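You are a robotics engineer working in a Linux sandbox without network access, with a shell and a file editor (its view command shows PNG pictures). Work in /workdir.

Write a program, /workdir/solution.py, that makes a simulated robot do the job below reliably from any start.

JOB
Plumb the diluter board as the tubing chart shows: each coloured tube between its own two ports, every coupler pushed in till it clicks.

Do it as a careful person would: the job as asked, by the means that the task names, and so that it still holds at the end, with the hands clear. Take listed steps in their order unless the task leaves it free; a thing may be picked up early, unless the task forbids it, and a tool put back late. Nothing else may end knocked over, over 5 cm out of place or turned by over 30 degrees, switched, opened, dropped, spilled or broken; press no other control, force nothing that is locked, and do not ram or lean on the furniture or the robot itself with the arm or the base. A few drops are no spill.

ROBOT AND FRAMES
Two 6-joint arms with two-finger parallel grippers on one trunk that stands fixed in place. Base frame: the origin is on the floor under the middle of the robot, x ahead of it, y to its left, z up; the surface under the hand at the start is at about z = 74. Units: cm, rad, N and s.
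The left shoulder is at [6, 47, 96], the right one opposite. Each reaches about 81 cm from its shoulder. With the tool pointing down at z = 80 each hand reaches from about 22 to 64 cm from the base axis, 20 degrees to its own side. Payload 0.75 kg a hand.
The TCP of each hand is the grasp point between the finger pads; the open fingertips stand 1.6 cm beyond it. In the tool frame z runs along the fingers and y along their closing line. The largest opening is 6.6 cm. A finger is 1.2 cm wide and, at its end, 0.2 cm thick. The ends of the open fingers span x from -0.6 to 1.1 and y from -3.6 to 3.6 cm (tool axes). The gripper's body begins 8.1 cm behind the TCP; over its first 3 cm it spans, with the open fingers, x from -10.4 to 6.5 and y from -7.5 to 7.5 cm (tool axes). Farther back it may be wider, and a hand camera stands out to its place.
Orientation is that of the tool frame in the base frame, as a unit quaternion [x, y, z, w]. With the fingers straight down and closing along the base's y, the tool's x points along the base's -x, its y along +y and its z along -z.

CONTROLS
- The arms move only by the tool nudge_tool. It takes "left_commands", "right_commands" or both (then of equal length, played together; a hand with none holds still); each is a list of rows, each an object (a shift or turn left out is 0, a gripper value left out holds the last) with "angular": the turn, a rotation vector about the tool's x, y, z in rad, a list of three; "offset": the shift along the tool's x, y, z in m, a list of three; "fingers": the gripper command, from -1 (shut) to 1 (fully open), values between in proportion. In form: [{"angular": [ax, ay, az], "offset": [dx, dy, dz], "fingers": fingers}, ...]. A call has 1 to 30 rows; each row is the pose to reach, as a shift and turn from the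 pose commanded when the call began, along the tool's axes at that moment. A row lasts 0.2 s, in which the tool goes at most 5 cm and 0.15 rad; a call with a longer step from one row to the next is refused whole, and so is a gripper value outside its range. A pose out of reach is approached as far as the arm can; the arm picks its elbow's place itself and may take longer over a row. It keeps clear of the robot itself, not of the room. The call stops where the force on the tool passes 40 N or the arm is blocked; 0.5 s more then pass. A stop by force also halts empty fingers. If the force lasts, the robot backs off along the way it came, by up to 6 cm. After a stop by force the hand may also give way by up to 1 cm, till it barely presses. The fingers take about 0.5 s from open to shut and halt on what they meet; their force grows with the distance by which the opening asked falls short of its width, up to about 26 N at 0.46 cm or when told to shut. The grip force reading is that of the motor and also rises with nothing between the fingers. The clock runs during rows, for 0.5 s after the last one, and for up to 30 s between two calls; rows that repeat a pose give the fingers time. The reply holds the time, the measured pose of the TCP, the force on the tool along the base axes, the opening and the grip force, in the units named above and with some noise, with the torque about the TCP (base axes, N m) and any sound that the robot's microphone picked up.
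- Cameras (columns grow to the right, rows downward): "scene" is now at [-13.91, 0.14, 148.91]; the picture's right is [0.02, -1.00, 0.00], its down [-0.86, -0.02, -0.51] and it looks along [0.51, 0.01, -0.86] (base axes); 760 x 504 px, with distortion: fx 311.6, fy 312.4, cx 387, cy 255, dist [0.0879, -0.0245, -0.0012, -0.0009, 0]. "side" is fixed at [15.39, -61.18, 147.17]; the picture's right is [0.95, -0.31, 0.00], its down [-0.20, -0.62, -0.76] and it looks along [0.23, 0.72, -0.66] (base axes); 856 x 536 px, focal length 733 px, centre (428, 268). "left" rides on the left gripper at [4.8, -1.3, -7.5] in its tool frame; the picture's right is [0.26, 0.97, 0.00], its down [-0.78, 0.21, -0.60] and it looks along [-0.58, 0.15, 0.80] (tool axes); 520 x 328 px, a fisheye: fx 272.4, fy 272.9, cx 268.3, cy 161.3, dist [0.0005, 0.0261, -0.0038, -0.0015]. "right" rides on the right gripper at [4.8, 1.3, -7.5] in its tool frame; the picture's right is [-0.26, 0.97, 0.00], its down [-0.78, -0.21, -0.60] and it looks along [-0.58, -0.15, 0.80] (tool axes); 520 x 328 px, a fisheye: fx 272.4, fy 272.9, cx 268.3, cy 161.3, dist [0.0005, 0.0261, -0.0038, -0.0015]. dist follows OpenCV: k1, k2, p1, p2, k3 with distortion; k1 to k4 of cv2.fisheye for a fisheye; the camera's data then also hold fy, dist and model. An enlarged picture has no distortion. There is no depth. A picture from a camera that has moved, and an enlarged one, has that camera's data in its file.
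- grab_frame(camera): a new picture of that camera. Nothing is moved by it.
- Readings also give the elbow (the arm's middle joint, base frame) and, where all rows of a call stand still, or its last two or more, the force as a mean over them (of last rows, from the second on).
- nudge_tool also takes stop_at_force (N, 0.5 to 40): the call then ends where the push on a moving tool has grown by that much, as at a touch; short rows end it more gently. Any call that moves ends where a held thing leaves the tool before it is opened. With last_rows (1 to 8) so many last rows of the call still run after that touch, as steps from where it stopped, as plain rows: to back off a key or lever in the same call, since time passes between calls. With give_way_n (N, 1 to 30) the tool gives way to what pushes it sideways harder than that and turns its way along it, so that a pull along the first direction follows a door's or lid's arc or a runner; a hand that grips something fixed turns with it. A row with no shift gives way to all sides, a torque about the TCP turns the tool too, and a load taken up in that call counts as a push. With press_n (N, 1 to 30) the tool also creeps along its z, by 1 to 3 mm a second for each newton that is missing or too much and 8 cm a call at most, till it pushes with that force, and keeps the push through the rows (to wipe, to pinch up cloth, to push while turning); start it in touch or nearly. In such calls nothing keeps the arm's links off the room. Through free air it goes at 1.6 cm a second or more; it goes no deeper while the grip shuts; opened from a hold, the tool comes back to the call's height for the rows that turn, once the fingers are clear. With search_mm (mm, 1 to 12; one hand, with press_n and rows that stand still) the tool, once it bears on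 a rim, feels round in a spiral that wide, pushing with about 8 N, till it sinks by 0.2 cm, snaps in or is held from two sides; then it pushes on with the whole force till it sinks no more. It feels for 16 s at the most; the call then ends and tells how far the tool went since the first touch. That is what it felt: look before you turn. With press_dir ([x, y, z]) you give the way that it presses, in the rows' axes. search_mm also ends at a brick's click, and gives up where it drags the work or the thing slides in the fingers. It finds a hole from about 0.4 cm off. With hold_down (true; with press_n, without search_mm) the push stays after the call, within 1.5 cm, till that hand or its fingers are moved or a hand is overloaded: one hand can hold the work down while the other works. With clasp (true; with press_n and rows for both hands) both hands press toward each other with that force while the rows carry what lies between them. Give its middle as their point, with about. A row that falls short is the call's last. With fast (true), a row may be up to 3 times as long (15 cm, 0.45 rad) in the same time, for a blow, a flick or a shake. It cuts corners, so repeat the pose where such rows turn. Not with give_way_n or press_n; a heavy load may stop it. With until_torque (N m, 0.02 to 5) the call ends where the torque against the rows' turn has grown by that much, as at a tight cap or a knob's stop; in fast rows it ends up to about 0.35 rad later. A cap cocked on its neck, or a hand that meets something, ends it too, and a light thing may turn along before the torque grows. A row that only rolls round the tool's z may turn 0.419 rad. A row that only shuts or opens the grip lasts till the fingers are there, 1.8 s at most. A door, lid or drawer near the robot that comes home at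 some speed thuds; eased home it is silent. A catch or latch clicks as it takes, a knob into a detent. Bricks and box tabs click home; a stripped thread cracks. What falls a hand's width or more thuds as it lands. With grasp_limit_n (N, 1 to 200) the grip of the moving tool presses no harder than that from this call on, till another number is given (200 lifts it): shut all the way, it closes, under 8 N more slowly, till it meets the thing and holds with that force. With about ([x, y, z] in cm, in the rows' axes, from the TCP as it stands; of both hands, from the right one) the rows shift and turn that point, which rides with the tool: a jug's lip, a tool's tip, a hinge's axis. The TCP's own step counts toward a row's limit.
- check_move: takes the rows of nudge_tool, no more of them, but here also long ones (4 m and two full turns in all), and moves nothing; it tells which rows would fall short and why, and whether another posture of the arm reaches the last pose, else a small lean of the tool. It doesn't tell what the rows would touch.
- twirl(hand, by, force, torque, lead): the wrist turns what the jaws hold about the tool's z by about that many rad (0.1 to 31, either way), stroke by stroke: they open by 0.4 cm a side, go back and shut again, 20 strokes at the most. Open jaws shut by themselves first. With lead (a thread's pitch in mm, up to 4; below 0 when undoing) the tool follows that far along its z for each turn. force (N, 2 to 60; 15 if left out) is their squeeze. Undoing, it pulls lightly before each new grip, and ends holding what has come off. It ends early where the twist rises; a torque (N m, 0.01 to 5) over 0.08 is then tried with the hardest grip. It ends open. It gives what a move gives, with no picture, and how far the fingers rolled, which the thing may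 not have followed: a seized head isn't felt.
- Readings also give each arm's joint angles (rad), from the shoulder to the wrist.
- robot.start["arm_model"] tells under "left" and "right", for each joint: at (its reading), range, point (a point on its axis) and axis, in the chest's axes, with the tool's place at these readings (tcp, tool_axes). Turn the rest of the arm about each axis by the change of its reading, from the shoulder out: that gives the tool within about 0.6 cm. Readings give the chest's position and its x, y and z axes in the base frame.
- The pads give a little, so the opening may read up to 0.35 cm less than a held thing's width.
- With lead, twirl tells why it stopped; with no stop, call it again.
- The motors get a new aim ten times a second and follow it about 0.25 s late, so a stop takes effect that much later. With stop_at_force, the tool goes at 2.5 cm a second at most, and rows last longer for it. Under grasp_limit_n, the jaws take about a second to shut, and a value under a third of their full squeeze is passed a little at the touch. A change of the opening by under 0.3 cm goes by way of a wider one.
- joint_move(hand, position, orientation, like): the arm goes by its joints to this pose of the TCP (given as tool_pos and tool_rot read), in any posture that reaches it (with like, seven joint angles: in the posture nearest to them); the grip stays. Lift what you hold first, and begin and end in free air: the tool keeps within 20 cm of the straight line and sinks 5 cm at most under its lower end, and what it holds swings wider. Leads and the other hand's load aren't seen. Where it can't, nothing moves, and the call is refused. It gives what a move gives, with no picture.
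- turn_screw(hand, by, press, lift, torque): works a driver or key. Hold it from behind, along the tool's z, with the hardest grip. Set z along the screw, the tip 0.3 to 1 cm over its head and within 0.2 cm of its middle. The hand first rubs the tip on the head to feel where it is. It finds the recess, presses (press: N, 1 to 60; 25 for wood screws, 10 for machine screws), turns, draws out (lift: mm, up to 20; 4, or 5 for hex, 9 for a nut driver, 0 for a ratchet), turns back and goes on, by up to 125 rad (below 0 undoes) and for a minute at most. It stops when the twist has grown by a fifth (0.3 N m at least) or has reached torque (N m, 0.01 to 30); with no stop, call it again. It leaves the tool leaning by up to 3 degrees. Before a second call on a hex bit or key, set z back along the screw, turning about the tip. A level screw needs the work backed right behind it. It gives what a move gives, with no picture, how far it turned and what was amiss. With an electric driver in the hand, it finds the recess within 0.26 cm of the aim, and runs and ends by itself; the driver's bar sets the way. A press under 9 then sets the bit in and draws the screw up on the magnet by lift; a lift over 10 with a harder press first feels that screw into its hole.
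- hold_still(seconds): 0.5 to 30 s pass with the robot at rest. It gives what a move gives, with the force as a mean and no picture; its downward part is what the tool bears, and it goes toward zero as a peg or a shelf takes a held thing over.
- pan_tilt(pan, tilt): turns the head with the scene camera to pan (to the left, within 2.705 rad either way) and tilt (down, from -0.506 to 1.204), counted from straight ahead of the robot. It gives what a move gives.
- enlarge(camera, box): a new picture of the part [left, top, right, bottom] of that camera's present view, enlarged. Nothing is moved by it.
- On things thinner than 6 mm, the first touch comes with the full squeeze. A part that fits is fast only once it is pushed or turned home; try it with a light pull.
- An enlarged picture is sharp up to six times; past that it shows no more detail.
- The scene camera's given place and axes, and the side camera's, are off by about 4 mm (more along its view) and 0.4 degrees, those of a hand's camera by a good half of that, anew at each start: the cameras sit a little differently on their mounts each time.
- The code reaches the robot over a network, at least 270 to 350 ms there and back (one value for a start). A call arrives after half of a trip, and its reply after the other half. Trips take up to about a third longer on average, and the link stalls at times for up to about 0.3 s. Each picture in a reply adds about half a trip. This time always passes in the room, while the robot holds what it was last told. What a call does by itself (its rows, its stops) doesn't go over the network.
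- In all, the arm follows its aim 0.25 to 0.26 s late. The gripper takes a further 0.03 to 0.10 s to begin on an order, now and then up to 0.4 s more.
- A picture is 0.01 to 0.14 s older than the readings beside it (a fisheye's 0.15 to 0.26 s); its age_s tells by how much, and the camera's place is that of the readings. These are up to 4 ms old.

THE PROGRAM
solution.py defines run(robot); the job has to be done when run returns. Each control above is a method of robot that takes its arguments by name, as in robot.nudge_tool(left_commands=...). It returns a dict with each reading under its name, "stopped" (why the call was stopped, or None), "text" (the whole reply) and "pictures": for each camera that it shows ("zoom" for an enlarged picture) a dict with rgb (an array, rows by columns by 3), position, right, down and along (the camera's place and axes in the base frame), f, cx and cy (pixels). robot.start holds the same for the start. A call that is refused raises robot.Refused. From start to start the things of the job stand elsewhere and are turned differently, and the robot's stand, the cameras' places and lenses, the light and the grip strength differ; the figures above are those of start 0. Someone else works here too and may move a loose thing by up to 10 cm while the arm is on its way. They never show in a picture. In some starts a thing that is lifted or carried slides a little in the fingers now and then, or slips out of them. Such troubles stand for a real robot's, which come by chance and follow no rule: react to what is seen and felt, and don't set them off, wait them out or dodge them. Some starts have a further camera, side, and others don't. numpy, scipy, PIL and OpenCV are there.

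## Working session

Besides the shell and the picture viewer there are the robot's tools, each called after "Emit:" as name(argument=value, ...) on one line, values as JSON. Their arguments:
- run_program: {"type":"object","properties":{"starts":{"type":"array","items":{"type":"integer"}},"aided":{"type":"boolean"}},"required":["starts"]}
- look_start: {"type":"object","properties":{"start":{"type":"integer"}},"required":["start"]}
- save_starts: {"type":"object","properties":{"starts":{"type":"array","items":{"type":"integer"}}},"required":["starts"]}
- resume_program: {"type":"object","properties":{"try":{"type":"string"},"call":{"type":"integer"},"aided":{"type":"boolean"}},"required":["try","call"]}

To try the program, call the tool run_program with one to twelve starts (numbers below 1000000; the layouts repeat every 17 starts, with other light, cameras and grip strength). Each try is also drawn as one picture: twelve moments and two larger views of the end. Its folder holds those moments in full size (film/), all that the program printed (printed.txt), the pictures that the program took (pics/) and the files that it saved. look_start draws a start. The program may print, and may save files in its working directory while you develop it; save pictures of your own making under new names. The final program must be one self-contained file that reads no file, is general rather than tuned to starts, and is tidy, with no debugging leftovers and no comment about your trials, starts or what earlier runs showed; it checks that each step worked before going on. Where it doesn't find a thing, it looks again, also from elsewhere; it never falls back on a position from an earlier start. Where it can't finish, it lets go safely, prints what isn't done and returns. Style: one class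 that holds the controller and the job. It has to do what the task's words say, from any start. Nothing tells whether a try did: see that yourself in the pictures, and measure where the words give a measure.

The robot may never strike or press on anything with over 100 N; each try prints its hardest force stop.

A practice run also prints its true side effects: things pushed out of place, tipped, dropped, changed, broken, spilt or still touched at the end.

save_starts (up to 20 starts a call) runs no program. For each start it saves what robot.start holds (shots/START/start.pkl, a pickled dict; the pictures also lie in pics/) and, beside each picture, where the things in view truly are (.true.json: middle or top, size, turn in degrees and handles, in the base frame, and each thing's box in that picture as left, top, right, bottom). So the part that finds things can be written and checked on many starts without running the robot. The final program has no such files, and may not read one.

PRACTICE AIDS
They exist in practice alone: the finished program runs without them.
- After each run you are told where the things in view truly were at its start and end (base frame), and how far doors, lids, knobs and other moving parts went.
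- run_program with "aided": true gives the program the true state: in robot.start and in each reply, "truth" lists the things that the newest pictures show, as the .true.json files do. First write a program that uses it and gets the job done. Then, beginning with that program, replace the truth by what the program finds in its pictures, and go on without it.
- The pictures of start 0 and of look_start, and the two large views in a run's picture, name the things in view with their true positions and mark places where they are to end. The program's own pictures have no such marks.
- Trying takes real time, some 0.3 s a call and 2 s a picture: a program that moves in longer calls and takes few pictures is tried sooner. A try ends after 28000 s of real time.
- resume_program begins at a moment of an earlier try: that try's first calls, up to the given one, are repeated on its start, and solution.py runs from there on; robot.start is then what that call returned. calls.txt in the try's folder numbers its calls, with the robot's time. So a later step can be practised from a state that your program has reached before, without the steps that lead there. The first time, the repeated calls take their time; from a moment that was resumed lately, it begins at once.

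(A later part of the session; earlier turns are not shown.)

```bash
cd /workdir && sed -n 330,720p src/d_job.py
```

```text
    def stranding(self, end):
        """A cost for leaving a tube's end at this place: too near the board or the table's edge."""
        x, y, _ = carry(inverse(self.board), end)
        return 8 * ramp(x, -14, -8) + 4 * ramp(x, -24, -29) + 4 * ramp(abs(y), 20, 27)

    def grasps(self, hand, colour, coupler, angles):
        """The ways in which this hand can take the coupler, the cheapest first: (cost, grasp)."""
        centre, axis = coupler
        anchor, tubes = self.anchor(colour), self.arches(colour)
        if anchor is not None:
            tubes = np.concatenate([tubes, arch((anchor, -UP), coupler, self.length[colour])[:-5]])
        lying = abs(axis[2]) < 0.25
        rolls = [0, 0.2, -0.2] if lying else np.radians(np.arange(-120, 121, 15))
        found = []
        for angle, roll in itertools.product(angles, rolls):
            inward = turn(axis * roll) @ axes(axis, [1e-3, 0, -1])[:, 0]
            grasp = grasp_pose(centre, axis, inward, angle)
            poses = [backed_off(grasp, back) for back in (0, 2, 4, 6)]
            cost = self.strain(hand, poses) + (40 if lying else 0.8) * roll ** 2
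            if cost < np.inf:
                cost += self.crowding(hand, poses, PICK_OPENING, tubes)
            if cost < np.inf:
                found.append((cost + self.snagging(colour, grasp) + self.distrust(grasp), grasp))
        return sorted(found, key=lambda item: item[0])

    def pluggings(self, hand, colour, name, held, other_end):
        """The poses in which this hand can have the held coupler seated: (cost, pose)."""
        seat = self.port(name, SEATED_Z)
        tubes = np.concatenate([self.arches(colour),
                                arch((seat, -UP), other_end, self.length[colour])[5:]])
        for heading in np.radians(np.arange(-180, 180, 10)):
            final = posed(held, seat, -UP, level(heading))
            poses = [final, shifted(final, 2 * UP), shifted(final, (HOVER_Z - SEATED_Z) * UP),
                     shifted(final, UP - 4 * final[:3, 2])]
            cost = self.strain(hand, poses)
            if cost < np.inf:
                backward = abs(wrapped(heading_of(other_end[0] - seat) - heading))
                cost += self.crowding(hand, poses, PICK_OPENING, tubes)
                cost += 4 * ramp(backward, 1.4, np.pi) + self.distrust(final)
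            if cost < np.inf:
                yield cost, final

    def routes(self, colour, centre, other, name):
        """Ways for a coupler to go to a port: (cost, detour, how the other end will then be)."""
        anchor, hover = self.anchor(colour), self.port(name, HOVER_Z)
        if anchor is None:
            detours = [[carry(self.board, [front, np.clip(PORTS[name][1] + side, -30, 25), 80.5])]
                       for front in (-14, -22) for side in (-8, 0, 8)]
        else:
            radius = max(9.0, (distance(centre[:2], anchor[:2]) + distance(hover[:2], anchor[:2])) / 2)
            halfway = unit(unit((centre - anchor) * [1, 1, 0]) + unit((hover - anchor) * [1, 1, 0]))
            detours = [[(anchor + sign * radius * halfway) * [1, 1, 0] + HOVER_Z * UP]
                       for sign in (1, -1)]
        for detour in [[], *detours]:
            line = along_line([centre, *detour, hover], 30)
            cost = 0.03 * np.linalg.norm(np.diff(line, axis=0), axis=1).sum()
            if anchor is None:
                end = trailed(other, line, self.length[colour], STANDOFF)
                second = next(self.port(port) for port in self.chart[colour] if port != name)
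                swing = abs(wrapped(heading_of(end - hover) - heading_of(second - hover)))
                yield cost + self.stranding(end) + 1.5 * swing, detour, standing_at(end, hover)
            else:
                closest = np.linalg.norm((line - anchor)[:, :2], axis=1).min()
                cost += 6 * ramp(closest, min(9, distance(hover[:2], anchor[:2])), 2)
                yield cost, detour, (anchor, -UP)

    def deliveries(self, hand, colour, start, held, other):
        """The ways to bring a held coupler over an open port, as options for best_option."""
        centre = carry(start, held[0])
        for name in self.open_ports(colour):
            routes = sorted(self.routes(colour, centre, other, name), key=lambda route: route[0])[:3]
            for cost, final in self.pluggings(hand, colour, name, held, routes[0][2]):
                hover = self.port(name, HOVER_Z) - 1.2 * level(heading_of(final[:3, 2]))
                twist = 0.7 * tilt_and_yaw(start, final)[1] ** 2
                for route_cost, detour, end in routes:
                    yield {"cost": cost + twist + route_cost, "hand": hand, "start": start,
                           "held": held, "stops": [*detour, hover], "final": final,
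                           "port": name, "other end": end}

    def resting_places(self, colour, centre, other):
        """Places where a coupler could be put down: (cost of plugging from there, coupler)."""
        anchor, length = self.anchor(colour), self.length[colour]
        if anchor is None:
            layouts = []
            for x, y in itertools.product((-15, -19, -23), (-18, -13, -8, 8, 13, 18)):
                place = carry(self.board, [x, y, TABLE_Z + BARREL])
                end = trailed(other, [centre, place], length, 1.0)
                x, y, _ = carry(inverse(self.board), end)
                risk = (0.35 * max(0, length - distance(place, other)) + 4 * ramp(x, -12, -8)
                        + 5 * ramp(x, -26, -31) + 10 * ramp(y, 23, 28) + 5 * ramp(y, -30, -38))
                layouts.append((risk, [(place, unit(place - end)), (end, unit(end - place))]))
        else:
            places = [anchor + STANDOFF * length * level(bearing)
                      for bearing in np.radians(np.arange(0, 360, 20))]
            layouts = [(self.stranding(place), [standing_at(place, anchor)]) for place in places]
        places = [(risk + self.plan_plugging(colour, couplers)["cost"], couplers[0])
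                  for risk, couplers in layouts if risk < 5]
        return sorted(places, key=lambda place: place[0])[:8]

    def set_downs(self, hand, colour, start, held, places):
        """The ways to put a held coupler down at these places, as options for best_option."""
        tubes = self.arches(colour)
        for cost, (centre, axis) in places:
            final = posed(held, centre + 0.4 * UP, axis, -UP)
            poses = [final, backed_off(final, 4)]
            cost += self.strain(hand, poses) + self.crowding(hand, poses, PICK_OPENING, tubes)
            cost += 0.03 * distance(centre, carry(start, held[0]))
            yield {"cost": cost + SHIFT_COST + 0.3 * tilt_and_yaw(start, final)[1] ** 2,
                   "hand": hand, "start": start, "held": held, "stops": [centre + 3.5 * UP],
                   "final": final, "port": None}

    def transport(self, option, tubes):
        """The best path that lifts the held coupler and takes it by the stops, and its cost."""
        hand, start, held = option["hand"], option["start"], option["held"]
        centre = carry(start, held[0])
        best = np.inf, None
        for extra, timing in itertools.product((0, 3.5, 8), TIMINGS):
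            if best[0] < 0.6 * extra + 0.5:
                break
            lift = max(1.5, (81.0 if self.on_board(centre) else 78.5) + extra - centre[2])
            rise = straight(start, shifted(start, lift * UP), 1.5)
            path = rise + carrying(rise[-1], held[0], [stop + extra * UP for stop in option["stops"]],
                                   *tilt_and_yaw(start, option["final"]), timing)
            if extra:
                path += straight(path[-1], shifted(path[-1], -extra * UP), 1.5)
            cost = 0.6 * extra + self.strain(hand, path, slack=0.05)
            if cost < best[0]:
                cost += self.crowding(hand, path[len(rise) - 1::2], HELD_WIDTH, tubes, held)
            if cost < best[0]:
                best = cost, path
        return best

    def best_option(self, colour, options):
        """The cheapest option, with its path; its cost is infinite if none can be carried out."""
        best, tubes = {"cost": np.inf}, self.arches(colour)
        for option in sorted(options, key=lambda option: option["cost"])[:60]:
            if option["cost"] >= best["cost"] - 1.0:
                break
            extra, path = self.transport(option, tubes)
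            if option["cost"] + extra < best["cost"]:
                best = dict(option, cost=option["cost"] + extra, path=path)
        return best

    def other_end(self, colour, coupler, couplers):
        """The centre of the tube's other loose coupler, or a guess at it."""
        centre, axis = coupler
        others = [other for other, _ in couplers if distance(other, centre) > 5]
        return others[0] if others else centre - self.length[colour] * axis

    def plan_plugging(self, colour, couplers):
        """The best way to take one of these couplers and plug it in."""
        options = []
        for hand, coupler in itertools.product(SIDE, couplers):
            other = self.other_end(colour, coupler, couplers)
            for cost, grasp in self.grasps(hand, colour, coupler, [GRIP_ANGLE])[:4]:
                options += [dict(option, cost=option["cost"] + cost) for option in self.deliveries(
                    hand, colour, grasp, moved(inverse(grasp), coupler), other)]
        return self.best_option(colour, options)

    def plan_shifting(self, colour, couplers):
        """The best way to take one of these couplers to where it can be plugged in from."""
        options = []
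        for coupler in couplers:
            grasps = [(hand, *found) for hand in SIDE
                      for found in self.grasps(hand, colour, coupler, SHIFT_ANGLES)[:8]]
            places = grasps and self.resting_places(colour, coupler[0],
                                                    self.other_end(colour, coupler, couplers))
            places = [place for place in places if distance(place[1][0], coupler[0]) > 3]
            for hand, cost, grasp in grasps:
                options += [dict(option, cost=option["cost"] + cost) for option in self.set_downs(
                    hand, colour, grasp, moved(inverse(grasp), coupler), places)]
        return self.best_option(colour, options)

    def plan(self, colour):
        """The best next step for this tube: to plug a coupler in, or first to shift one."""
        plans = [self.plan_plugging(colour, self.loose[colour])]
        if plans[0]["cost"] > 7.5:
            plans.append(self.plan_shifting(colour, self.loose[colour]))
        return min(plans, key=lambda plan: plan["cost"])

    # ------------------------------------------------------------ handling a coupler

    def find_coupler(self, hand, colour, coupler, reach, lean):
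        """The coupler near this guess as the hand's camera shows it, or None."""
        for more in (0, 1):
            picture, hidden = self.hand_look(hand, coupler[0] - 0.3 * coupler[1], 2.9 + reach + more)
            centre, axis, match, on_edge = fit_coupler(picture, colour, *coupler, reach + more,
                                                       lean + 0.3 * more, hidden)
            if match > 0.45 and on_edge > 0.5:
                return centre, axis
        return None

    def approach(self, colour, plan):
        """Bring a hand over the coupler, planning anew if it isn't as thought.

        Returns the plan and the coupler as the hand sees it, or None."""
        for _ in range(3):
            if plan["cost"] == np.inf:
                return None
            hand, expected = plan["hand"], moved(plan["start"], plan["held"])
            self.park(next(other for other in SIDE if other != hand))
            seen = (self.travel(hand, backed_off(plan["start"], 6))
                    and self.find_coupler(hand, colour, expected, 2.5, 0.55))
            if not seen:
                self.failures.append(plan["start"])
                return None
            centre, axis = seen
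            if distance(centre, expected[0]) < 2 and angle_between(axis, expected[1]) < 0.25:
                return plan, seen
            axis = axis if abs(axis[2]) > 0.2 else unit(axis * [1, 1, 0])
            z = max(floor_under(self.board, centre) + resting_height(axis), centre[2] - 1)
            self.loose[colour] = [(np.array([*centre[:2], z]), axis)] + [
                other for other in self.loose[colour] if distance(other[0], expected[0]) > 1]
            plan = self.plan(colour)
        return None

    def pick(self, hand, colour, plan, coupler):
        """Close the fingers on the coupler as the plan has it. True if they hold it."""
        angle = angle_between(plan["held"][1], UP)
        for back in (2.2, 0, 0, 0):
            grasp = grasp_pose(*coupler, axes(coupler[1], plan["start"][:3, 2])[:, 0], angle)
            if distance(grasp[:3, 3], self.tool(hand)[:3, 3]) < 0.2:
                break
            onward = grasp[:3, 3] - backed_off(grasp, 1)[:3, 3]
            coupler = (self.ease(hand, backed_off(grasp, back), onward, 0.12 + 0.15 * back, PICK_OPENING)
                       and self.find_coupler(hand, colour, coupler, 0.5 + 0.2 * back, 0.2))
            if not coupler:
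                return False
        self.grip(hand, 0)
        centre, axis = moved(inverse(self.tool(hand)), coupler)
        self.held = centre * [1, 0, 1], unit(axis * [1, 0, 1])
        return self.holding(hand)

    def holding(self, hand):
        return 0.95 < self.opening(hand) < 1.6

    def sight_port(self, hand, colour, port, reach):
        """Measure the held coupler and the port in one picture: (port, its normal), or None."""
        tool = self.tool(hand)
        centre, axis = moved(tool, self.held)
        picture, hidden = self.hand_look(hand, [centre - 0.8 * axis, port], 1.6 + 0.7 * reach)
        for slip, lean in ((0.6, 0.25), (1.5, 0.7)):
            *seen, match, on_edge = fit_coupler(picture, colour, centre, axis, slip, lean, hidden,
                                                tool[:3, 1])
            if match > 0.25 and on_edge > 0.7:
                self.held = moved(inverse(tool), seen)
                break
        port, normal, match, on_edge = fit_port(picture, port, reach, hidden)
        return (port, normal) if match > 0.3 and on_edge > 0.6 else None

    def tip(self, hand):
        return carry(self.tool(hand), self.held[0] + TIP * self.held[1])

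    def line_up(self, hand, colour, name, port, reach):
        """Bring the stem just over the port's hole and square to it: (port, its normal), or None."""
        for height in (1.2, 0.6, 0.6, 0.6, 0.6):
            seen = self.holding(hand) and self.sight_port(hand, colour, port, reach)
            tool = self.tool(hand)
            if not self.holding(hand):
                return None
            if not seen:
                reach = 3.0
                self.slide(hand, -level(heading_of(tool[:3, 2])) - 0.3 * UP)
                continue
            (port, normal), reach = seen, 0.6
            axis = tool[:3, :3] @ self.held[1]
            above = self.tip(hand) - port
            if (above @ normal < 0.8 and np.linalg.norm(np.cross(above, normal)) < 0.07
                    and angle_between(axis, -normal) < 0.03):
                break
            rotation = turn(swing_onto(axis, -normal)) @ tool[:3, :3]
            goal = pose_of(port - rotation @ (self.held[0] + TIP * self.held[1]), rotation)
            final = posed(self.held, self.port(name, SEATED_Z), -UP, rotation[:, 2])
            if (self.crowding(hand, [final], HELD_WIDTH, []) == np.inf
                    or not self.ease(hand, shifted(goal, height * normal), -normal,
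                                     0.06 if height < 1 else 0.25)):
                return None
        return seen or None

    def push_home(self, hand, port, normal):
        """Push the stem, now in the hole, home, rocking it if need be. True if it clicked."""
        clicks = self.clicks
        round_about = np.tile(circle(1, 8), (2, 1))
        for force, rock in ((16, 0), (18, 6), (23, 9)):
            left = 1.2 + (self.tip(hand) - port) @ normal
            forces = [-normal * force * share for share in (0.3, 0.6, 1, 1)]
            if rock:
                forces += [*(rock * round_about - force * normal), -force * normal]
            self.push(hand, -normal * np.clip(left, 0, 0.9), forces)
            if self.clicks > clicks:
                return True
        return False

    def plug(self, hand, colour, name):
        """Set the held coupler, now over its port, into the hole and push it home."""
        port, reach = self.port(name), 3.0
        for _ in range(4):
            seen = self.line_up(hand, colour, name, port, reach)
            if seen is None:
                return False
            (port, normal), reach = seen, 0.8
            self.push(hand, -normal * ((self.tip(hand) - port) @ normal + 0.5), [-2 * normal] * 2)
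            port, _ = self.sight_port(hand, colour, port, 0.5) or seen
            if (port - self.tip(hand)) @ normal > 0.25 and self.push_home(hand, port, normal):
                self.seated[name] = colour
                self.push(hand, np.zeros(3), [np.zeros(3)])
                return True
            self.push(hand, 0.3 * normal, [6 * normal] * 2)
            self.slide(hand, normal * max(0, 1.0 - (self.tip(hand) - port) @ normal))
        return False

    def deliver(self, hand, colour, other):
        """Carry the held coupler to a port and plug it in. Returns the option that was tried."""
        plan = self.best_option(colour, self.deliveries(hand, colour, self.tool(hand), self.held, other))
        if plan["cost"] < np.inf:
            if self.follow(hand, plan["path"]) and self.plug(hand, colour, plan["port"]):
                self.loose[colour] = [plan["other end"]]
                return True
            self.failures.append(plan["final"])
        return False

    def put_down(self, hand, colour, other):
        """Put the held coupler where it can well be taken again, or else on the table below."""
        start = self.tool(hand)
        places = self.resting_places(colour, carry(start, self.held[0]), other)
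        places = [(min(cost, 40), coupler) for cost, coupler in places]
        plan = self.best_option(colour, self.set_downs(hand, colour, start, self.held, places))
        if plan["cost"] < np.inf:
            self.follow(hand, plan["path"] + straight(plan["path"][-1], plan["final"], 0.7))

    def let_go(self, hand):
        self.grip(hand, PICK_OPENING)
        self.slide(hand, UP - 4 * self.tool(hand)[:3, 2])

    def advance(self, colour, plan):
        """Take a coupler of this colour, and plug it in or put it in a better place."""
        near = self.approach(colour, plan)
        if near is not None:
            plan, coupler = near
            hand, other = plan["hand"], self.other_end(colour, coupler, self.loose[colour])
            if not self.pick(hand, colour, plan, coupler):
                self.failures.append(plan["start"])
            elif not (plan["port"] and self.deliver(hand, colour, other)) and self.holding(hand):
                self.put_down(hand, colour, other)
            self.let_go(hand)
        for hand in SIDE:
            self.park(hand)

    # ------------------------------------------------------------ the whole job

    def plumb(self):
        """Plug the tubes in, those with the farthest ports first."""
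        tries = dict.fromkeys(COLOURS, 0)
        rank = {colour: -max(PORTS[name][0] for name in self.chart[colour]) for colour in COLOURS}
        while True:
            left = [colour for colour in COLOURS
                    if self.open_ports(colour) and tries[colour] < TRIES_PER_TUBE]
            if not left:
                return
            self.survey()
            due = ([colour for colour in left if self.anchor(colour) is not None]
                   or [colour for colour in left if rank[colour] == min(map(rank.get, left))])
            colour = min(due, key=lambda colour: self.plan_plugging(colour, self.loose[colour])["cost"])
            tries[colour] += 1
            self.advance(colour, self.plan(colour))

    def run(self):
        for hand in SIDE:
            self.park(hand)
        if not self.find_board_and_chart():
            print("Nothing done: the board or its chart wasn't found.")
            return
        for hand in SIDE:
            self.calibrate(hand)
            self.park(hand)
        self.plumb()
        missing = [name for name in PORTS if name not in self.seated]
        print("Not plugged in: " + ", ".join(missing) if missing else "All ten couplers clicked home.")


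def run(robot):
    Plumber(robot).run()
```

```bash
cd /workdir && cat dev/tail.py dev/build.sh dev/s.py dev/v.py dev/fits.py dev/env.py; ls dev runs | head -120
```

```text
# ================================================================ DEV TAIL
import os, pickle, time, traceback
np.set_printoptions(precision=2, suppress=True, linewidth=220)
os.makedirs('dbg', exist_ok=True)
_TR = open('trace.txt', 'w'); _S = {'depth': 0, 'P': None, 'n': 0, 'pic': 0}
def note(*a):
    P = _S['P']; t = P.readings['t'] if P is not None and hasattr(P, 'readings') else 0
    print('%6.1f #%-3d' % (t, _S['n']), '  ' * _S['depth'] + ' '.join(fmt(x) for x in a), file=_TR, flush=True)
def fmt(x):
    if isinstance(x, np.ndarray):
        if x.shape == (4, 4): return '<%s z%s>' % (fmt(x[:3, 3]), fmt(x[:3, 2]))
        if x.size > 12: return 'arr%s' % (x.shape,)
        return '[' + ' '.join('%.2f' % v for v in x.ravel()) + ']'
    if isinstance(x, (float, np.floating)): return '%.2f' % x
    if isinstance(x, dict) and 'cost' in x:
        if x['cost'] == np.inf: return 'NOPLAN'
        B = lambda p: '%.0f,%.0f' % tuple(carry(inverse(_S['P'].board), carry(p, x['held'][0]))[:2])
        return 'PLAN %.1f %s a%.0f %s>%s h%.0f' % (x['cost'], x['hand'][0], np.degrees(angle_between(x['held'][1], UP)), B(x['start']), x['port'] or B(x['final']), np.degrees(heading_of(x['final'][:3, 2])))
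    if isinstance(x, dict): return 'pic%d' % x['id'] if 'id' in x else '{' + ', '.join('%s:%s' % (k, fmt(v)) for k, v in x.items()) + '}'
    if isinstance(x, (list, tuple)): return '[%d items]' % len(x) if len(x) > 7 else '(' + ', '.join(fmt(v) for v in x) + ')'
    return str(x)
def _bgr(p): return np.ascontiguousarray((np.clip(p['rgb'] / max(0.3, np.percentile(p['rgb'], 99)), 0, 1) ** 0.85 * 255).astype(np.uint8)[..., ::-1])
def _dots(im, p, P, c=(255, 0, 255), r=1.3):
    for u in project(p, np.reshape(P, (-1, 3))): cv2.circle(im, tuple(np.round(np.clip(u, -9999, 9999) * 16).astype(int)), int(r * 16), c, -1, cv2.LINE_AA, 4)
def _draw(p, P, c=(255, 0, 255), text=''):
    im = p.setdefault('im', None)
    if im is None: im = p['im'] = _bgr(p); p['ln'] = 0; cv2.putText(im, str(p['id']), (4, im.shape[0] - 8), 0, 0.9, (0, 255, 255), 2)
    _dots(im, p, P, c); p['ln'] += 1
    cv2.putText(im, text, (4, 22 * p['ln']), 0, 0.7, c, 2)
    cv2.imwrite('dbg/%03d.jpg' % p['id'], im)
_develop = develop
def develop(shot, place, cast=None):
    p = _develop(shot, place, cast); _S['pic'] += 1; p['id'] = _S['pic']
    P = _S['P']
    pickle.dump(({k: shot[k] for k in ('f', 'cx', 'cy')}, cv2.imencode('.png', shot['rgb'])[1], place, p['cast'], P.readings.get('truth'),
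                 {k: v for k, v in P.readings.items() if k not in ('pictures', 'truth', 'arm_model')}, dict(P.drift), P.board), open('dbg/%03d.pkl' % p['id'], 'wb'))
    _draw(p, np.zeros((0, 3)))
    return p
def _keep(name, p, a, r):
    with open('dbg/fits.pkl', 'ab') as f: pickle.dump((name, p['id'], [cv2.imencode('.png', (x * 255).astype(np.uint8))[1] if isinstance(x, np.ndarray) and x.size > 9999 else x for x in a], r), f)
_fc, _fp, _ff = fit_coupler, fit_port, fit_fingers
def fit_coupler(p, *a):
    r = _fc(p, *a); note('fit_coupler', p, a[0], 'at', r[0], 'd', r[0] - a[1], 'ax', r[1], 'deg', np.degrees(angle_between(r[1], a[2])), 'm', r[2], r[3])
    _draw(p, silhouette(p['eye'], r[0], r[1], True)[0], text='c %.2f %.2f' % r[2:4]); _keep('coupler', p, a, r); return r
def fit_port(p, *a):
    r = _fp(p, *a); note('fit_port', p, 'd', r[0] - a[0], 'n', r[1], 'm', r[2], r[3])
    _draw(p, r[0] + circle(RING_RADIUS, 24) @ axes(r[1], [1, 0, 0]).T, (0, 255, 0), 'p %.2f %.2f' % r[2:4]); _keep('port', p, a, r); return r
def fit_fingers(p, tool, opening):
    r = _ff(p, tool, opening); note('fit_fingers', p, r)
    back = np.linspace(0, 1.6, 8)
    _draw(p, carry(tool, np.concatenate([finger_points(opening, s, back, *e) for s in (1, -1) for e in ((1, 1), (-1, 0))]) + r[0]), (255, 255, 0), 'f %.2f' % r[1]); _keep('fingers', p, (tool, opening), r); return r
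def _trace(name, args=True):
    f = getattr(Plumber, name, None)
    if f is None: return
    def g(self, *a, **k):
        _S['P'] = self; note('>', name, *(a if args else a[:1]), *([k] if k else [])); _S['depth'] += 1; t0 = time.process_time()
        try: r = f(self, *a, **k)
        finally: _S['depth'] -= 1
        note('<', name, r, '(%.1fs cpu)' % (time.process_time() - t0)); return r
    setattr(Plumber, name, g)
for _n in ('find_board_and_chart calibrate approach pick line_up plug push_home let_go advance put_down deliver').split(): _trace(_n)
_call = Plumber.call
def call(self, control, **k):
    _S['P'] = self
    with open('states.pkl', 'ab') as f: pickle.dump((_S['n'], {a: ({x: y for x, y in b.items() if x not in ('pictures', 'truth', 'arm_model')} if a == 'readings' else b) for a, b in self.__dict__.items() if a not in ('robot', 'lenses', 'scene_look', 'overview')}), f)
    r = _call(self, control, **k); _S['n'] += 1
    with open('calls.pkl', 'ab') as f: pickle.dump((control, k, {a: b for a, b in r.items() if a != 'pictures'}), f)
    if not os.path.exists('lenses.pkl'): pickle.dump(self.lenses, open('lenses.pkl', 'wb'))
    extra = [l for l in r['text'].split('\n') if any(w in l for w in ('heard', 'reach', 'short', 'felt', 'sank', 'touch', 'left the', 'slid', 'search', 'spiral'))]
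    if r.get('stopped') or extra: note('!!', control, r.get('stopped'), ' | '.join(extra)[:400])
    return r
Plumber.call = call
_drive = Plumber.drive
def drive(self, hand, targets, opening=None, loads=None):
    r = _drive(self, hand, targets, opening, loads); g = shifted(tool_at(hand, targets[-1]), -self.drift[hand]); t = self.tool(hand)
    note('push' if loads is not None else 'drive', hand[0], len(targets), 'to', g[:3, 3], 'err', t[:3, 3] - g[:3, 3], 'dq', ((self.joints(hand, t) - targets[-1]) * 1e3).round().astype(int).tolist(), 'w', self.opening(hand), 'F', np.array(self.readings[hand + '_contact_force']).round().astype(int).tolist(), '' if r else 'STOPPED')
    return r
Plumber.drive = drive
_sp = Plumber.sight_port
def sight_port(self, hand, colour, port, reach):
    r = _sp(self, hand, colour, port, reach); t = self.tool(hand); c, x = self.held
    s = 'held %s a%.1f y%.1f' % (fmt(c), np.degrees(np.arctan2(x[0], x[2])), np.degrees(x[1]))
    if r: F = axes(r[1], t[:3, 2]); s = 'tip-port(fwd,left,up) %s tilt %s ' % (fmt((self.tip(hand) - r[0]) @ F), fmt(np.degrees((t[:3, :3] @ x) @ F)[:2])) + s
    note('SIGHT', s); return r
Plumber.sight_port = sight_port
_grip = Plumber.grip
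def grip(self, hand, opening, **k):
    r = _grip(self, hand, opening, **k); note('grip', hand[0], opening, '->', self.opening(hand), self.readings[hand + '_finger_force']); return r
Plumber.grip = grip
_survey = Plumber.survey
def survey(self, *a, **k):
    looks = []; sl = self.scene_look
    self.scene_look = lambda *b: looks.append(sl(*b)) or looks[-1]
    try: r = _survey(self, *a, **k)
    finally: del self.scene_look
    T = self.readings.get('truth') or []
    for col, cs in self.loose.items():
        for c in cs:
            _draw(looks[-1], silhouette(looks[-1]['eye'], *c, True)[0])
            ts = [np.array(t['centre']) - c[0] for t in T if t['name'] == col + ' coupler']
            note('  seen', col, looks[-1], c[0], c[1], 'true-seen', min(ts, key=np.linalg.norm) if ts else None)
    return r
Plumber.survey = survey
def run(robot):
    if 'RESUME' in globals():
        d = '/workdir/runs/%s/' % RESUME[0]; P = Plumber.__new__(Plumber); P.robot = robot; _S['n'] = RESUME[1]
        if os.path.exists(d + 'states.pkl'):
            P.lenses = pickle.load(open(d + 'lenses.pkl', 'rb')); f = open(d + 'states.pkl', 'rb')
            while True:
                n, st = pickle.load(f)
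                if n == RESUME[1]: break
            P.__dict__.update(st); P.readings.update(robot.start)
        else:
            P.readings = dict(robot.start); P.lenses = {}; P.drift = {h: np.zeros(3) for h in SIDE}; P.lead = {h: np.zeros(6) for h in SIDE}; P.seated = {}
    else: P = Plumber(robot)
    _S['P'] = P
    try: (DEV_RUN(P) if 'DEV_RUN' in globals() else P.run())
    except Exception:
        note(traceback.format_exc()); print(traceback.format_exc()[-600:])
    note('END seated', P.seated); print('t=%.0f calls=%d pics=%d' % (P.readings['t'], _S['n'], _S['pic']))
#!/bin/bash
# build.sh [extra]  -> dev build;  build.sh final -> clean build
cd /workdir
if [ "$1" = final ]; then cat src/*.py > solution.py; else cat src/*.py dev/tail.py $1 > solution.py; fi
python -m py_compile solution.py && wc -l solution.py
import sys,re,glob
# compact trace:  s.py run [from to [regex]]
runs=[r.split('/')[-1] for p in sys.argv[1].split(',') for r in sorted(glob.glob('/workdir/runs/'+p+('_*' if '_' not in p else '')),key=lambda r:int(r.split('start')[1]))]
for run in runs:
  print('=====',run)
  a=float(sys.argv[2]) if len(sys.argv)>2 else None; b=float(sys.argv[3]) if len(sys.argv)>3 else 1e9
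  line=''
  for l in open('/workdir/runs/%s/trace.txt'%run):
    m=re.match(r'\s*([\d.]+) #(\d+)\s+(.*)',l)
    if not m: print(l.rstrip()[:200]); continue
    t=float(m[1]); s=re.sub(r'; the commanded pose is now the measured one|nudge_tool |\(\d+\.\ds cpu\)','',m[3]); s=re.sub(r'\s+',' ',s)
    if a is not None:
        if a<=t<=b and (len(sys.argv)<5 or re.search(sys.argv[4],s)): print(m[1],'#'+m[2],s[:190])
        continue
    if s.startswith('> advance'):
        if line: print(line)
        line='%.0f #%s %s:'%(t,m[2],s[10:].replace('PLAN ','').strip())
    elif s.startswith('< approach None'): line+=' NOT-SEEN'
    elif s.startswith('< pick False'): line+=' PICK-FAIL'
    elif s.startswith('> line_up'): line+=' L'
    elif s.startswith('< line_up None'): line+='(none)'
    elif s.startswith('> push_home'): line+=' H'
    elif s.startswith('< push_home False'): line+='(fail)'
    elif s.startswith('> put_down'): line+=' putdown'
    elif s.startswith('< deliver False'): line+=' DELIVER-FAIL'
    elif s.startswith('!!'): line+=' ['+s[3:].replace('None ','').replace('heard: ','')[:70]+']'
    elif s.startswith('< calibrate False'): print(s)
    elif s.startswith('END'): print(line); line=''; print(m[1],'END',s.count(':'),'seated')
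    elif s.startswith('Trace'): print(line); line=''; print(s)
import sys,glob; sys.path.insert(0,'/workdir/dev')
from m import montage
import cv2
# v.py run a-b,c,... cols size
run=sys.argv[1]; ids=[]
for p in sys.argv[2].split(','):
    a,*b=p.split('-'); ids+=range(int(a),int((b or [a])[0])+1)
cols=int(sys.argv[3]) if len(sys.argv)>3 else 5; size=int(sys.argv[4]) if len(sys.argv)>4 else 300
ims=[]
for i in ids:
    im=cv2.imread('/workdir/runs/%s/dbg/%03d.jpg'%(run,i))
    if im is not None: ims.append(cv2.resize(im,None,fx=size/max(im.shape),fy=size/max(im.shape),interpolation=cv2.INTER_AREA))
montage(ims,'/workdir/view/a.png',cols)
exec(open('/workdir/dev/j1.py').read().split("if __name__")[0])
def pic(run,i):
    lens,png,place,cast,truth,rd,drift,board=pickle.load(open('/workdir/runs/%s/dbg/%03d.pkl'%(run,i),'rb'))
    p=develop(dict(lens,rgb=cv2.imdecode(png,1)),place,cast); p.update(id=i,truth=truth,rd=rd,drift=drift,board=board); return p
def fits(run):
    f=open('/workdir/runs/%s/dbg/fits.pkl'%run,'rb')
    while True:
        try: name,i,a,r=pickle.load(f)
        except EOFError: return
        a=[cv2.imdecode(x,0).astype(np.float32)/255 if isinstance(x,np.ndarray) and x.dtype==np.uint8 else x for x in a]
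        yield name,i,a,r
def toolof(p):
    h=min(SIDE,key=lambda h:distance(p['rd'][h+'_tool_pos'],p['eye'])); return h,shifted(T(p['rd'],h),-p['drift'][h])
def crop(im,p,P,half,scale):
    u=project(p,P); M=np.float32([[scale,0,half*scale-u[0]*scale],[0,scale,half*scale-u[1]*scale]])
    return cv2.warpAffine(im,M,(2*half*scale,2*half*scale),flags=cv2.INTER_CUBIC),M
import sys,glob,time,pickle; sys.path.insert(0,'/workdir/dev')
for f in sorted(glob.glob('/workdir/src/*.py')): exec(compile(open(f).read(),f,'exec'))
from logs import *
from m import montage
np.set_printoptions(precision=2, suppress=True, linewidth=200)
def T(s,h): return pose_of(s[h+'_tool_pos'],Rotation.from_quat(s[h+'_tool_rot']).as_matrix())
def bgr(p): return np.ascontiguousarray((np.clip(p['rgb']/max(0.3,np.percentile(p['rgb'],99)),0,1)**0.85*255).astype(np.uint8)[...,::-1])
def dots(im,p,P,c=(255,0,255),r=1):
    for u in project(p,np.reshape(P,(-1,3))): cv2.circle(im,tuple(np.round(u*16).astype(int)),int(r*16),c,-1,cv2.LINE_AA,4)
dev:
base.py
build.sh
cam.py
col.py
e1.py
e2.py
e3.py
e4.py
e5.py
e6.py
e7.py
env.py
f1.py
f2.py
f3.py
f4.py
f5.py
f6.py
fits.py
fr.py
j1.py
j2.py
j3.py
j4.py
kin.py
logs.py
m.py
p1.py
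p2.py
r1.py
r2.py
s.py
sv1.py
t1.py
t2.py
t3.py
t4.py
tail.py
v.py
v2.py

runs:
002_start0
003_start0
004_start0
005_start0
006_start0
007_start0
008_start0
009_start0
010_start1
010_start11
010_start13
010_start3
010_start4
010_start7
010_start8
010_start9
011_start0
011_start1
011_start2
011_start4
012_start0
012_start1
013_start1
013_start10
013_start12
013_start6
014_start6
015_start1
015_start10
015_start12
015_start6
```

```bash
cd /workdir && python dev/s.py 015; ls runs/015_start6 runs/015_start6/film
```

```text
===== 015_start1
42 #15 blue 7.3 l a52 -23,13>splitter A h-70: L H [snap]
102 #41 blue 3.1 l a52 -12,7>filter in h0: L(none) DELIVER-FAIL putdown
162 #68 blue 5.7 l a52 -13,5>filter in h0: L H [snap]
241 #106 green 15.5 l a52 -19,19>valve in h-80: L H [snap]
314 #138 green 3.6 r a52 -9,-22>filter out h70: L H [snap]
387 #174 black 2.0 r a52 -24,-26>mixer A h70: L H [snap]
454 #205 black 1.4 l a52 -18,-0>capillary out h-10: L H [snap]
537 #245 yellow 11.4 r a115 -14,-2>-15,-18 h85: putdown
588 #264 yellow 4.2 r a52 -22,-18>mixer B h90: L H [snap]
638 #287 yellow 1.3 r a52 -9,-3>valve out h-10: L H [snap]
730 #333 red 6.2 l a90 -17,5>-23,18 h98: putdown
769 #346 red 2.4 l a52 -23,19>splitter B h-90: L H [snap]
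842 #381 red 2.0 l a52 -8,3>capillary in h10: L H [snap]
922.8 END 10 seated
===== 015_start6
39 #15 blue 6.1 l a52 -25,11>splitter A h-90: L H [snap]
120 #54 blue 1.2 l a52 -13,5>filter in h10: L L H [snap]
233 #111 green 13.7 l a52 -18,23>valve in h-90: L H [snap]
320 #151 green 3.8 r a52 -17,-18>filter out h80: L H [snap]
391 #186 black 9.2 l a90 -29,12>-15,18 h72: putdown
424 #198 black 2.8 l a52 -15,18>capillary out h-80: L H [snap]
496 #231 black NOPLAN: NOT-SEEN
496 #232 black NOPLAN: NOT-SEEN
496 #233 black NOPLAN: NOT-SEEN
496 #234 black NOPLAN: NOT-SEEN
496 #235 black NOPLAN: NOT-SEEN
496 #236 red 6.6 r a90 -14,-18>-23,-18 h-109: putdown
545 #251 red 3.8 l a52 -15,5>splitter B h-110: L H [snap]
646 #300 red 0.8 l a52 -12,7>capillary in h20: L H [snap]
706 #330 yellow 18.5 l a90 -11,23>-19,18 h108: putdown
752 #344 yellow 12.9 l a52 -19,18>valve out h-20: L H [snap]
843 #383 yellow 0.4 r a52 -1,-29>mixer B h100: L H [snap]
933.7 END 9 seated
===== 015_start10
42 #15 blue 6.4 l a52 -23,16>splitter A h-70: L H [snap]
136 #60 blue 3.4 l a52 -15,11>filter in h0: L L L H [snap]
294 #146 green 15.6 l a52 -14,23>valve in h-80: L L H [snap]
428 #212 green 3.6 r a52 -9,-22>filter out h70: L L L H [snap]
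609 #311 black 2.1 r a52 -28,-22>mixer A h70: L L H [snap]
712 #364 black 2.7 l a52 -11,2>capillary out h-80: PICK-FAIL
752 #380 black 2.3 l a52 -14,5>capillary out h-80: NOT-SEEN
767 #385 black 4.8 l a52 -13,4>capillary out h-80: NOT-SEEN
782 #390 black 9.3 l a52 -13,5>capillary out h-80: NOT-SEEN
797 #395 black 10.5 l a52 -13,4>capillary out h-10: L L L H [snap]
1000 #498 yellow 8.7 r a90 -11,-11>-23,-18 h-113: putdown
1040 #511 yellow 4.8 r a52 -22,-18>mixer B h90: L L H [snap]
1132 #559 yellow 1.8 r a52 -8,-2>valve out h-10: L H [snap]
1186 #587 red 7.5 l a90 -15,4>-23,18 h102: putdown
1242 #609 red 2.9 l a52 -22,18>splitter B h-90: L L H [snap]
1352 #666 red 1.6 l a52 -9,3>capillary in h10: L H [snap]
1415.9 END 10 seated
===== 015_start12
48 #19 blue 6.3 l a70 -23,12>-23,18 h92: putdown
87 #31 blue 4.3 l a52 -23,18>splitter A h-70: L H [snap]
148 #59 blue 3.1 l a52 -13,6>filter in h0: L H [snap]
222 #95 green 15.9 l a52 -19,16>valve in h-80: L(none) DELIVER-FAIL putdown
302 #131 green 18.4 r a90 -28,-6>-23,-18 h-91: putdown
344 #146 green 15.6 r a52 -23,-19>valve in h80: L L L H [stopped in row 4 (right hand): the force on the tool passed its limit ] [stopped in row 11 (right hand): the force on the tool passed its limit](fail) L H [stopped in row 21 (right hand): the force on the tool passed its limit](fail) DELIVER-FAIL putdown
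555 #250 green 17.5 r a52 -15,-19>valve in h80: L H [snap]
624 #279 green 10.0 l a52 -10,12>-22,-4 h-0: putdown
668 #295 green 10.1 l a52 -11,13>-22,-4 h-0: putdown
715 #313 green 10.1 l a52 -9,13>-22,-4 h-0: putdown
755 #327 black NOPLAN: NOT-SEEN
755 #328 black NOPLAN: NOT-SEEN
755 #329 black NOPLAN: NOT-SEEN
755 #330 black NOPLAN: NOT-SEEN
755 #331 black NOPLAN: NOT-SEEN
755 #332 black NOPLAN: NOT-SEEN
755 #333 black NOPLAN: NOT-SEEN
755 #334 red 10.1 l a90 -15,-0>-23,18 h108: PICK-FAIL
854 #347 red 12.6 l a90 -15,-0>-23,18 h108: PICK-FAIL
890 #359 red 14.0 r a52 -15,-0>-23,13 h111: putdown
937 #371 red 6.8 l a52 -22,13>splitter B h-90: L H [snap]
1001 #401 red 5.0 l a52 -10,6>capillary in h0: L H(fail) L H [snap]
1138 #468 yellow 20.2 r a115 -11,-5>-19,-18 h74: putdown
1188 #484 yellow 10.0 r a115 -18,-19>-23,-18 h83: putdown
1262 #505 yellow 11.7 r a52 -22,-20>mixer B h90: L H [snap]
1351 #540 yellow 1.0 r a52 -11,-4>valve out h-10: L H [snap]
1405.0 END 7 seated
runs/015_start6:
calls.pkl
calls.txt
dbg
film
film.png
lenses.pkl
pics
printed.txt
solution.py
states.pkl
trace.txt

runs/015_start6/film:
00_0s.png
01_39s.png
02_68s.png
03_106s.png
04_165s.png
05_206s.png
06_289s.png
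07_365s.png
08_515s.png
09_726s.png
10_811s.png
11_934s.png
```

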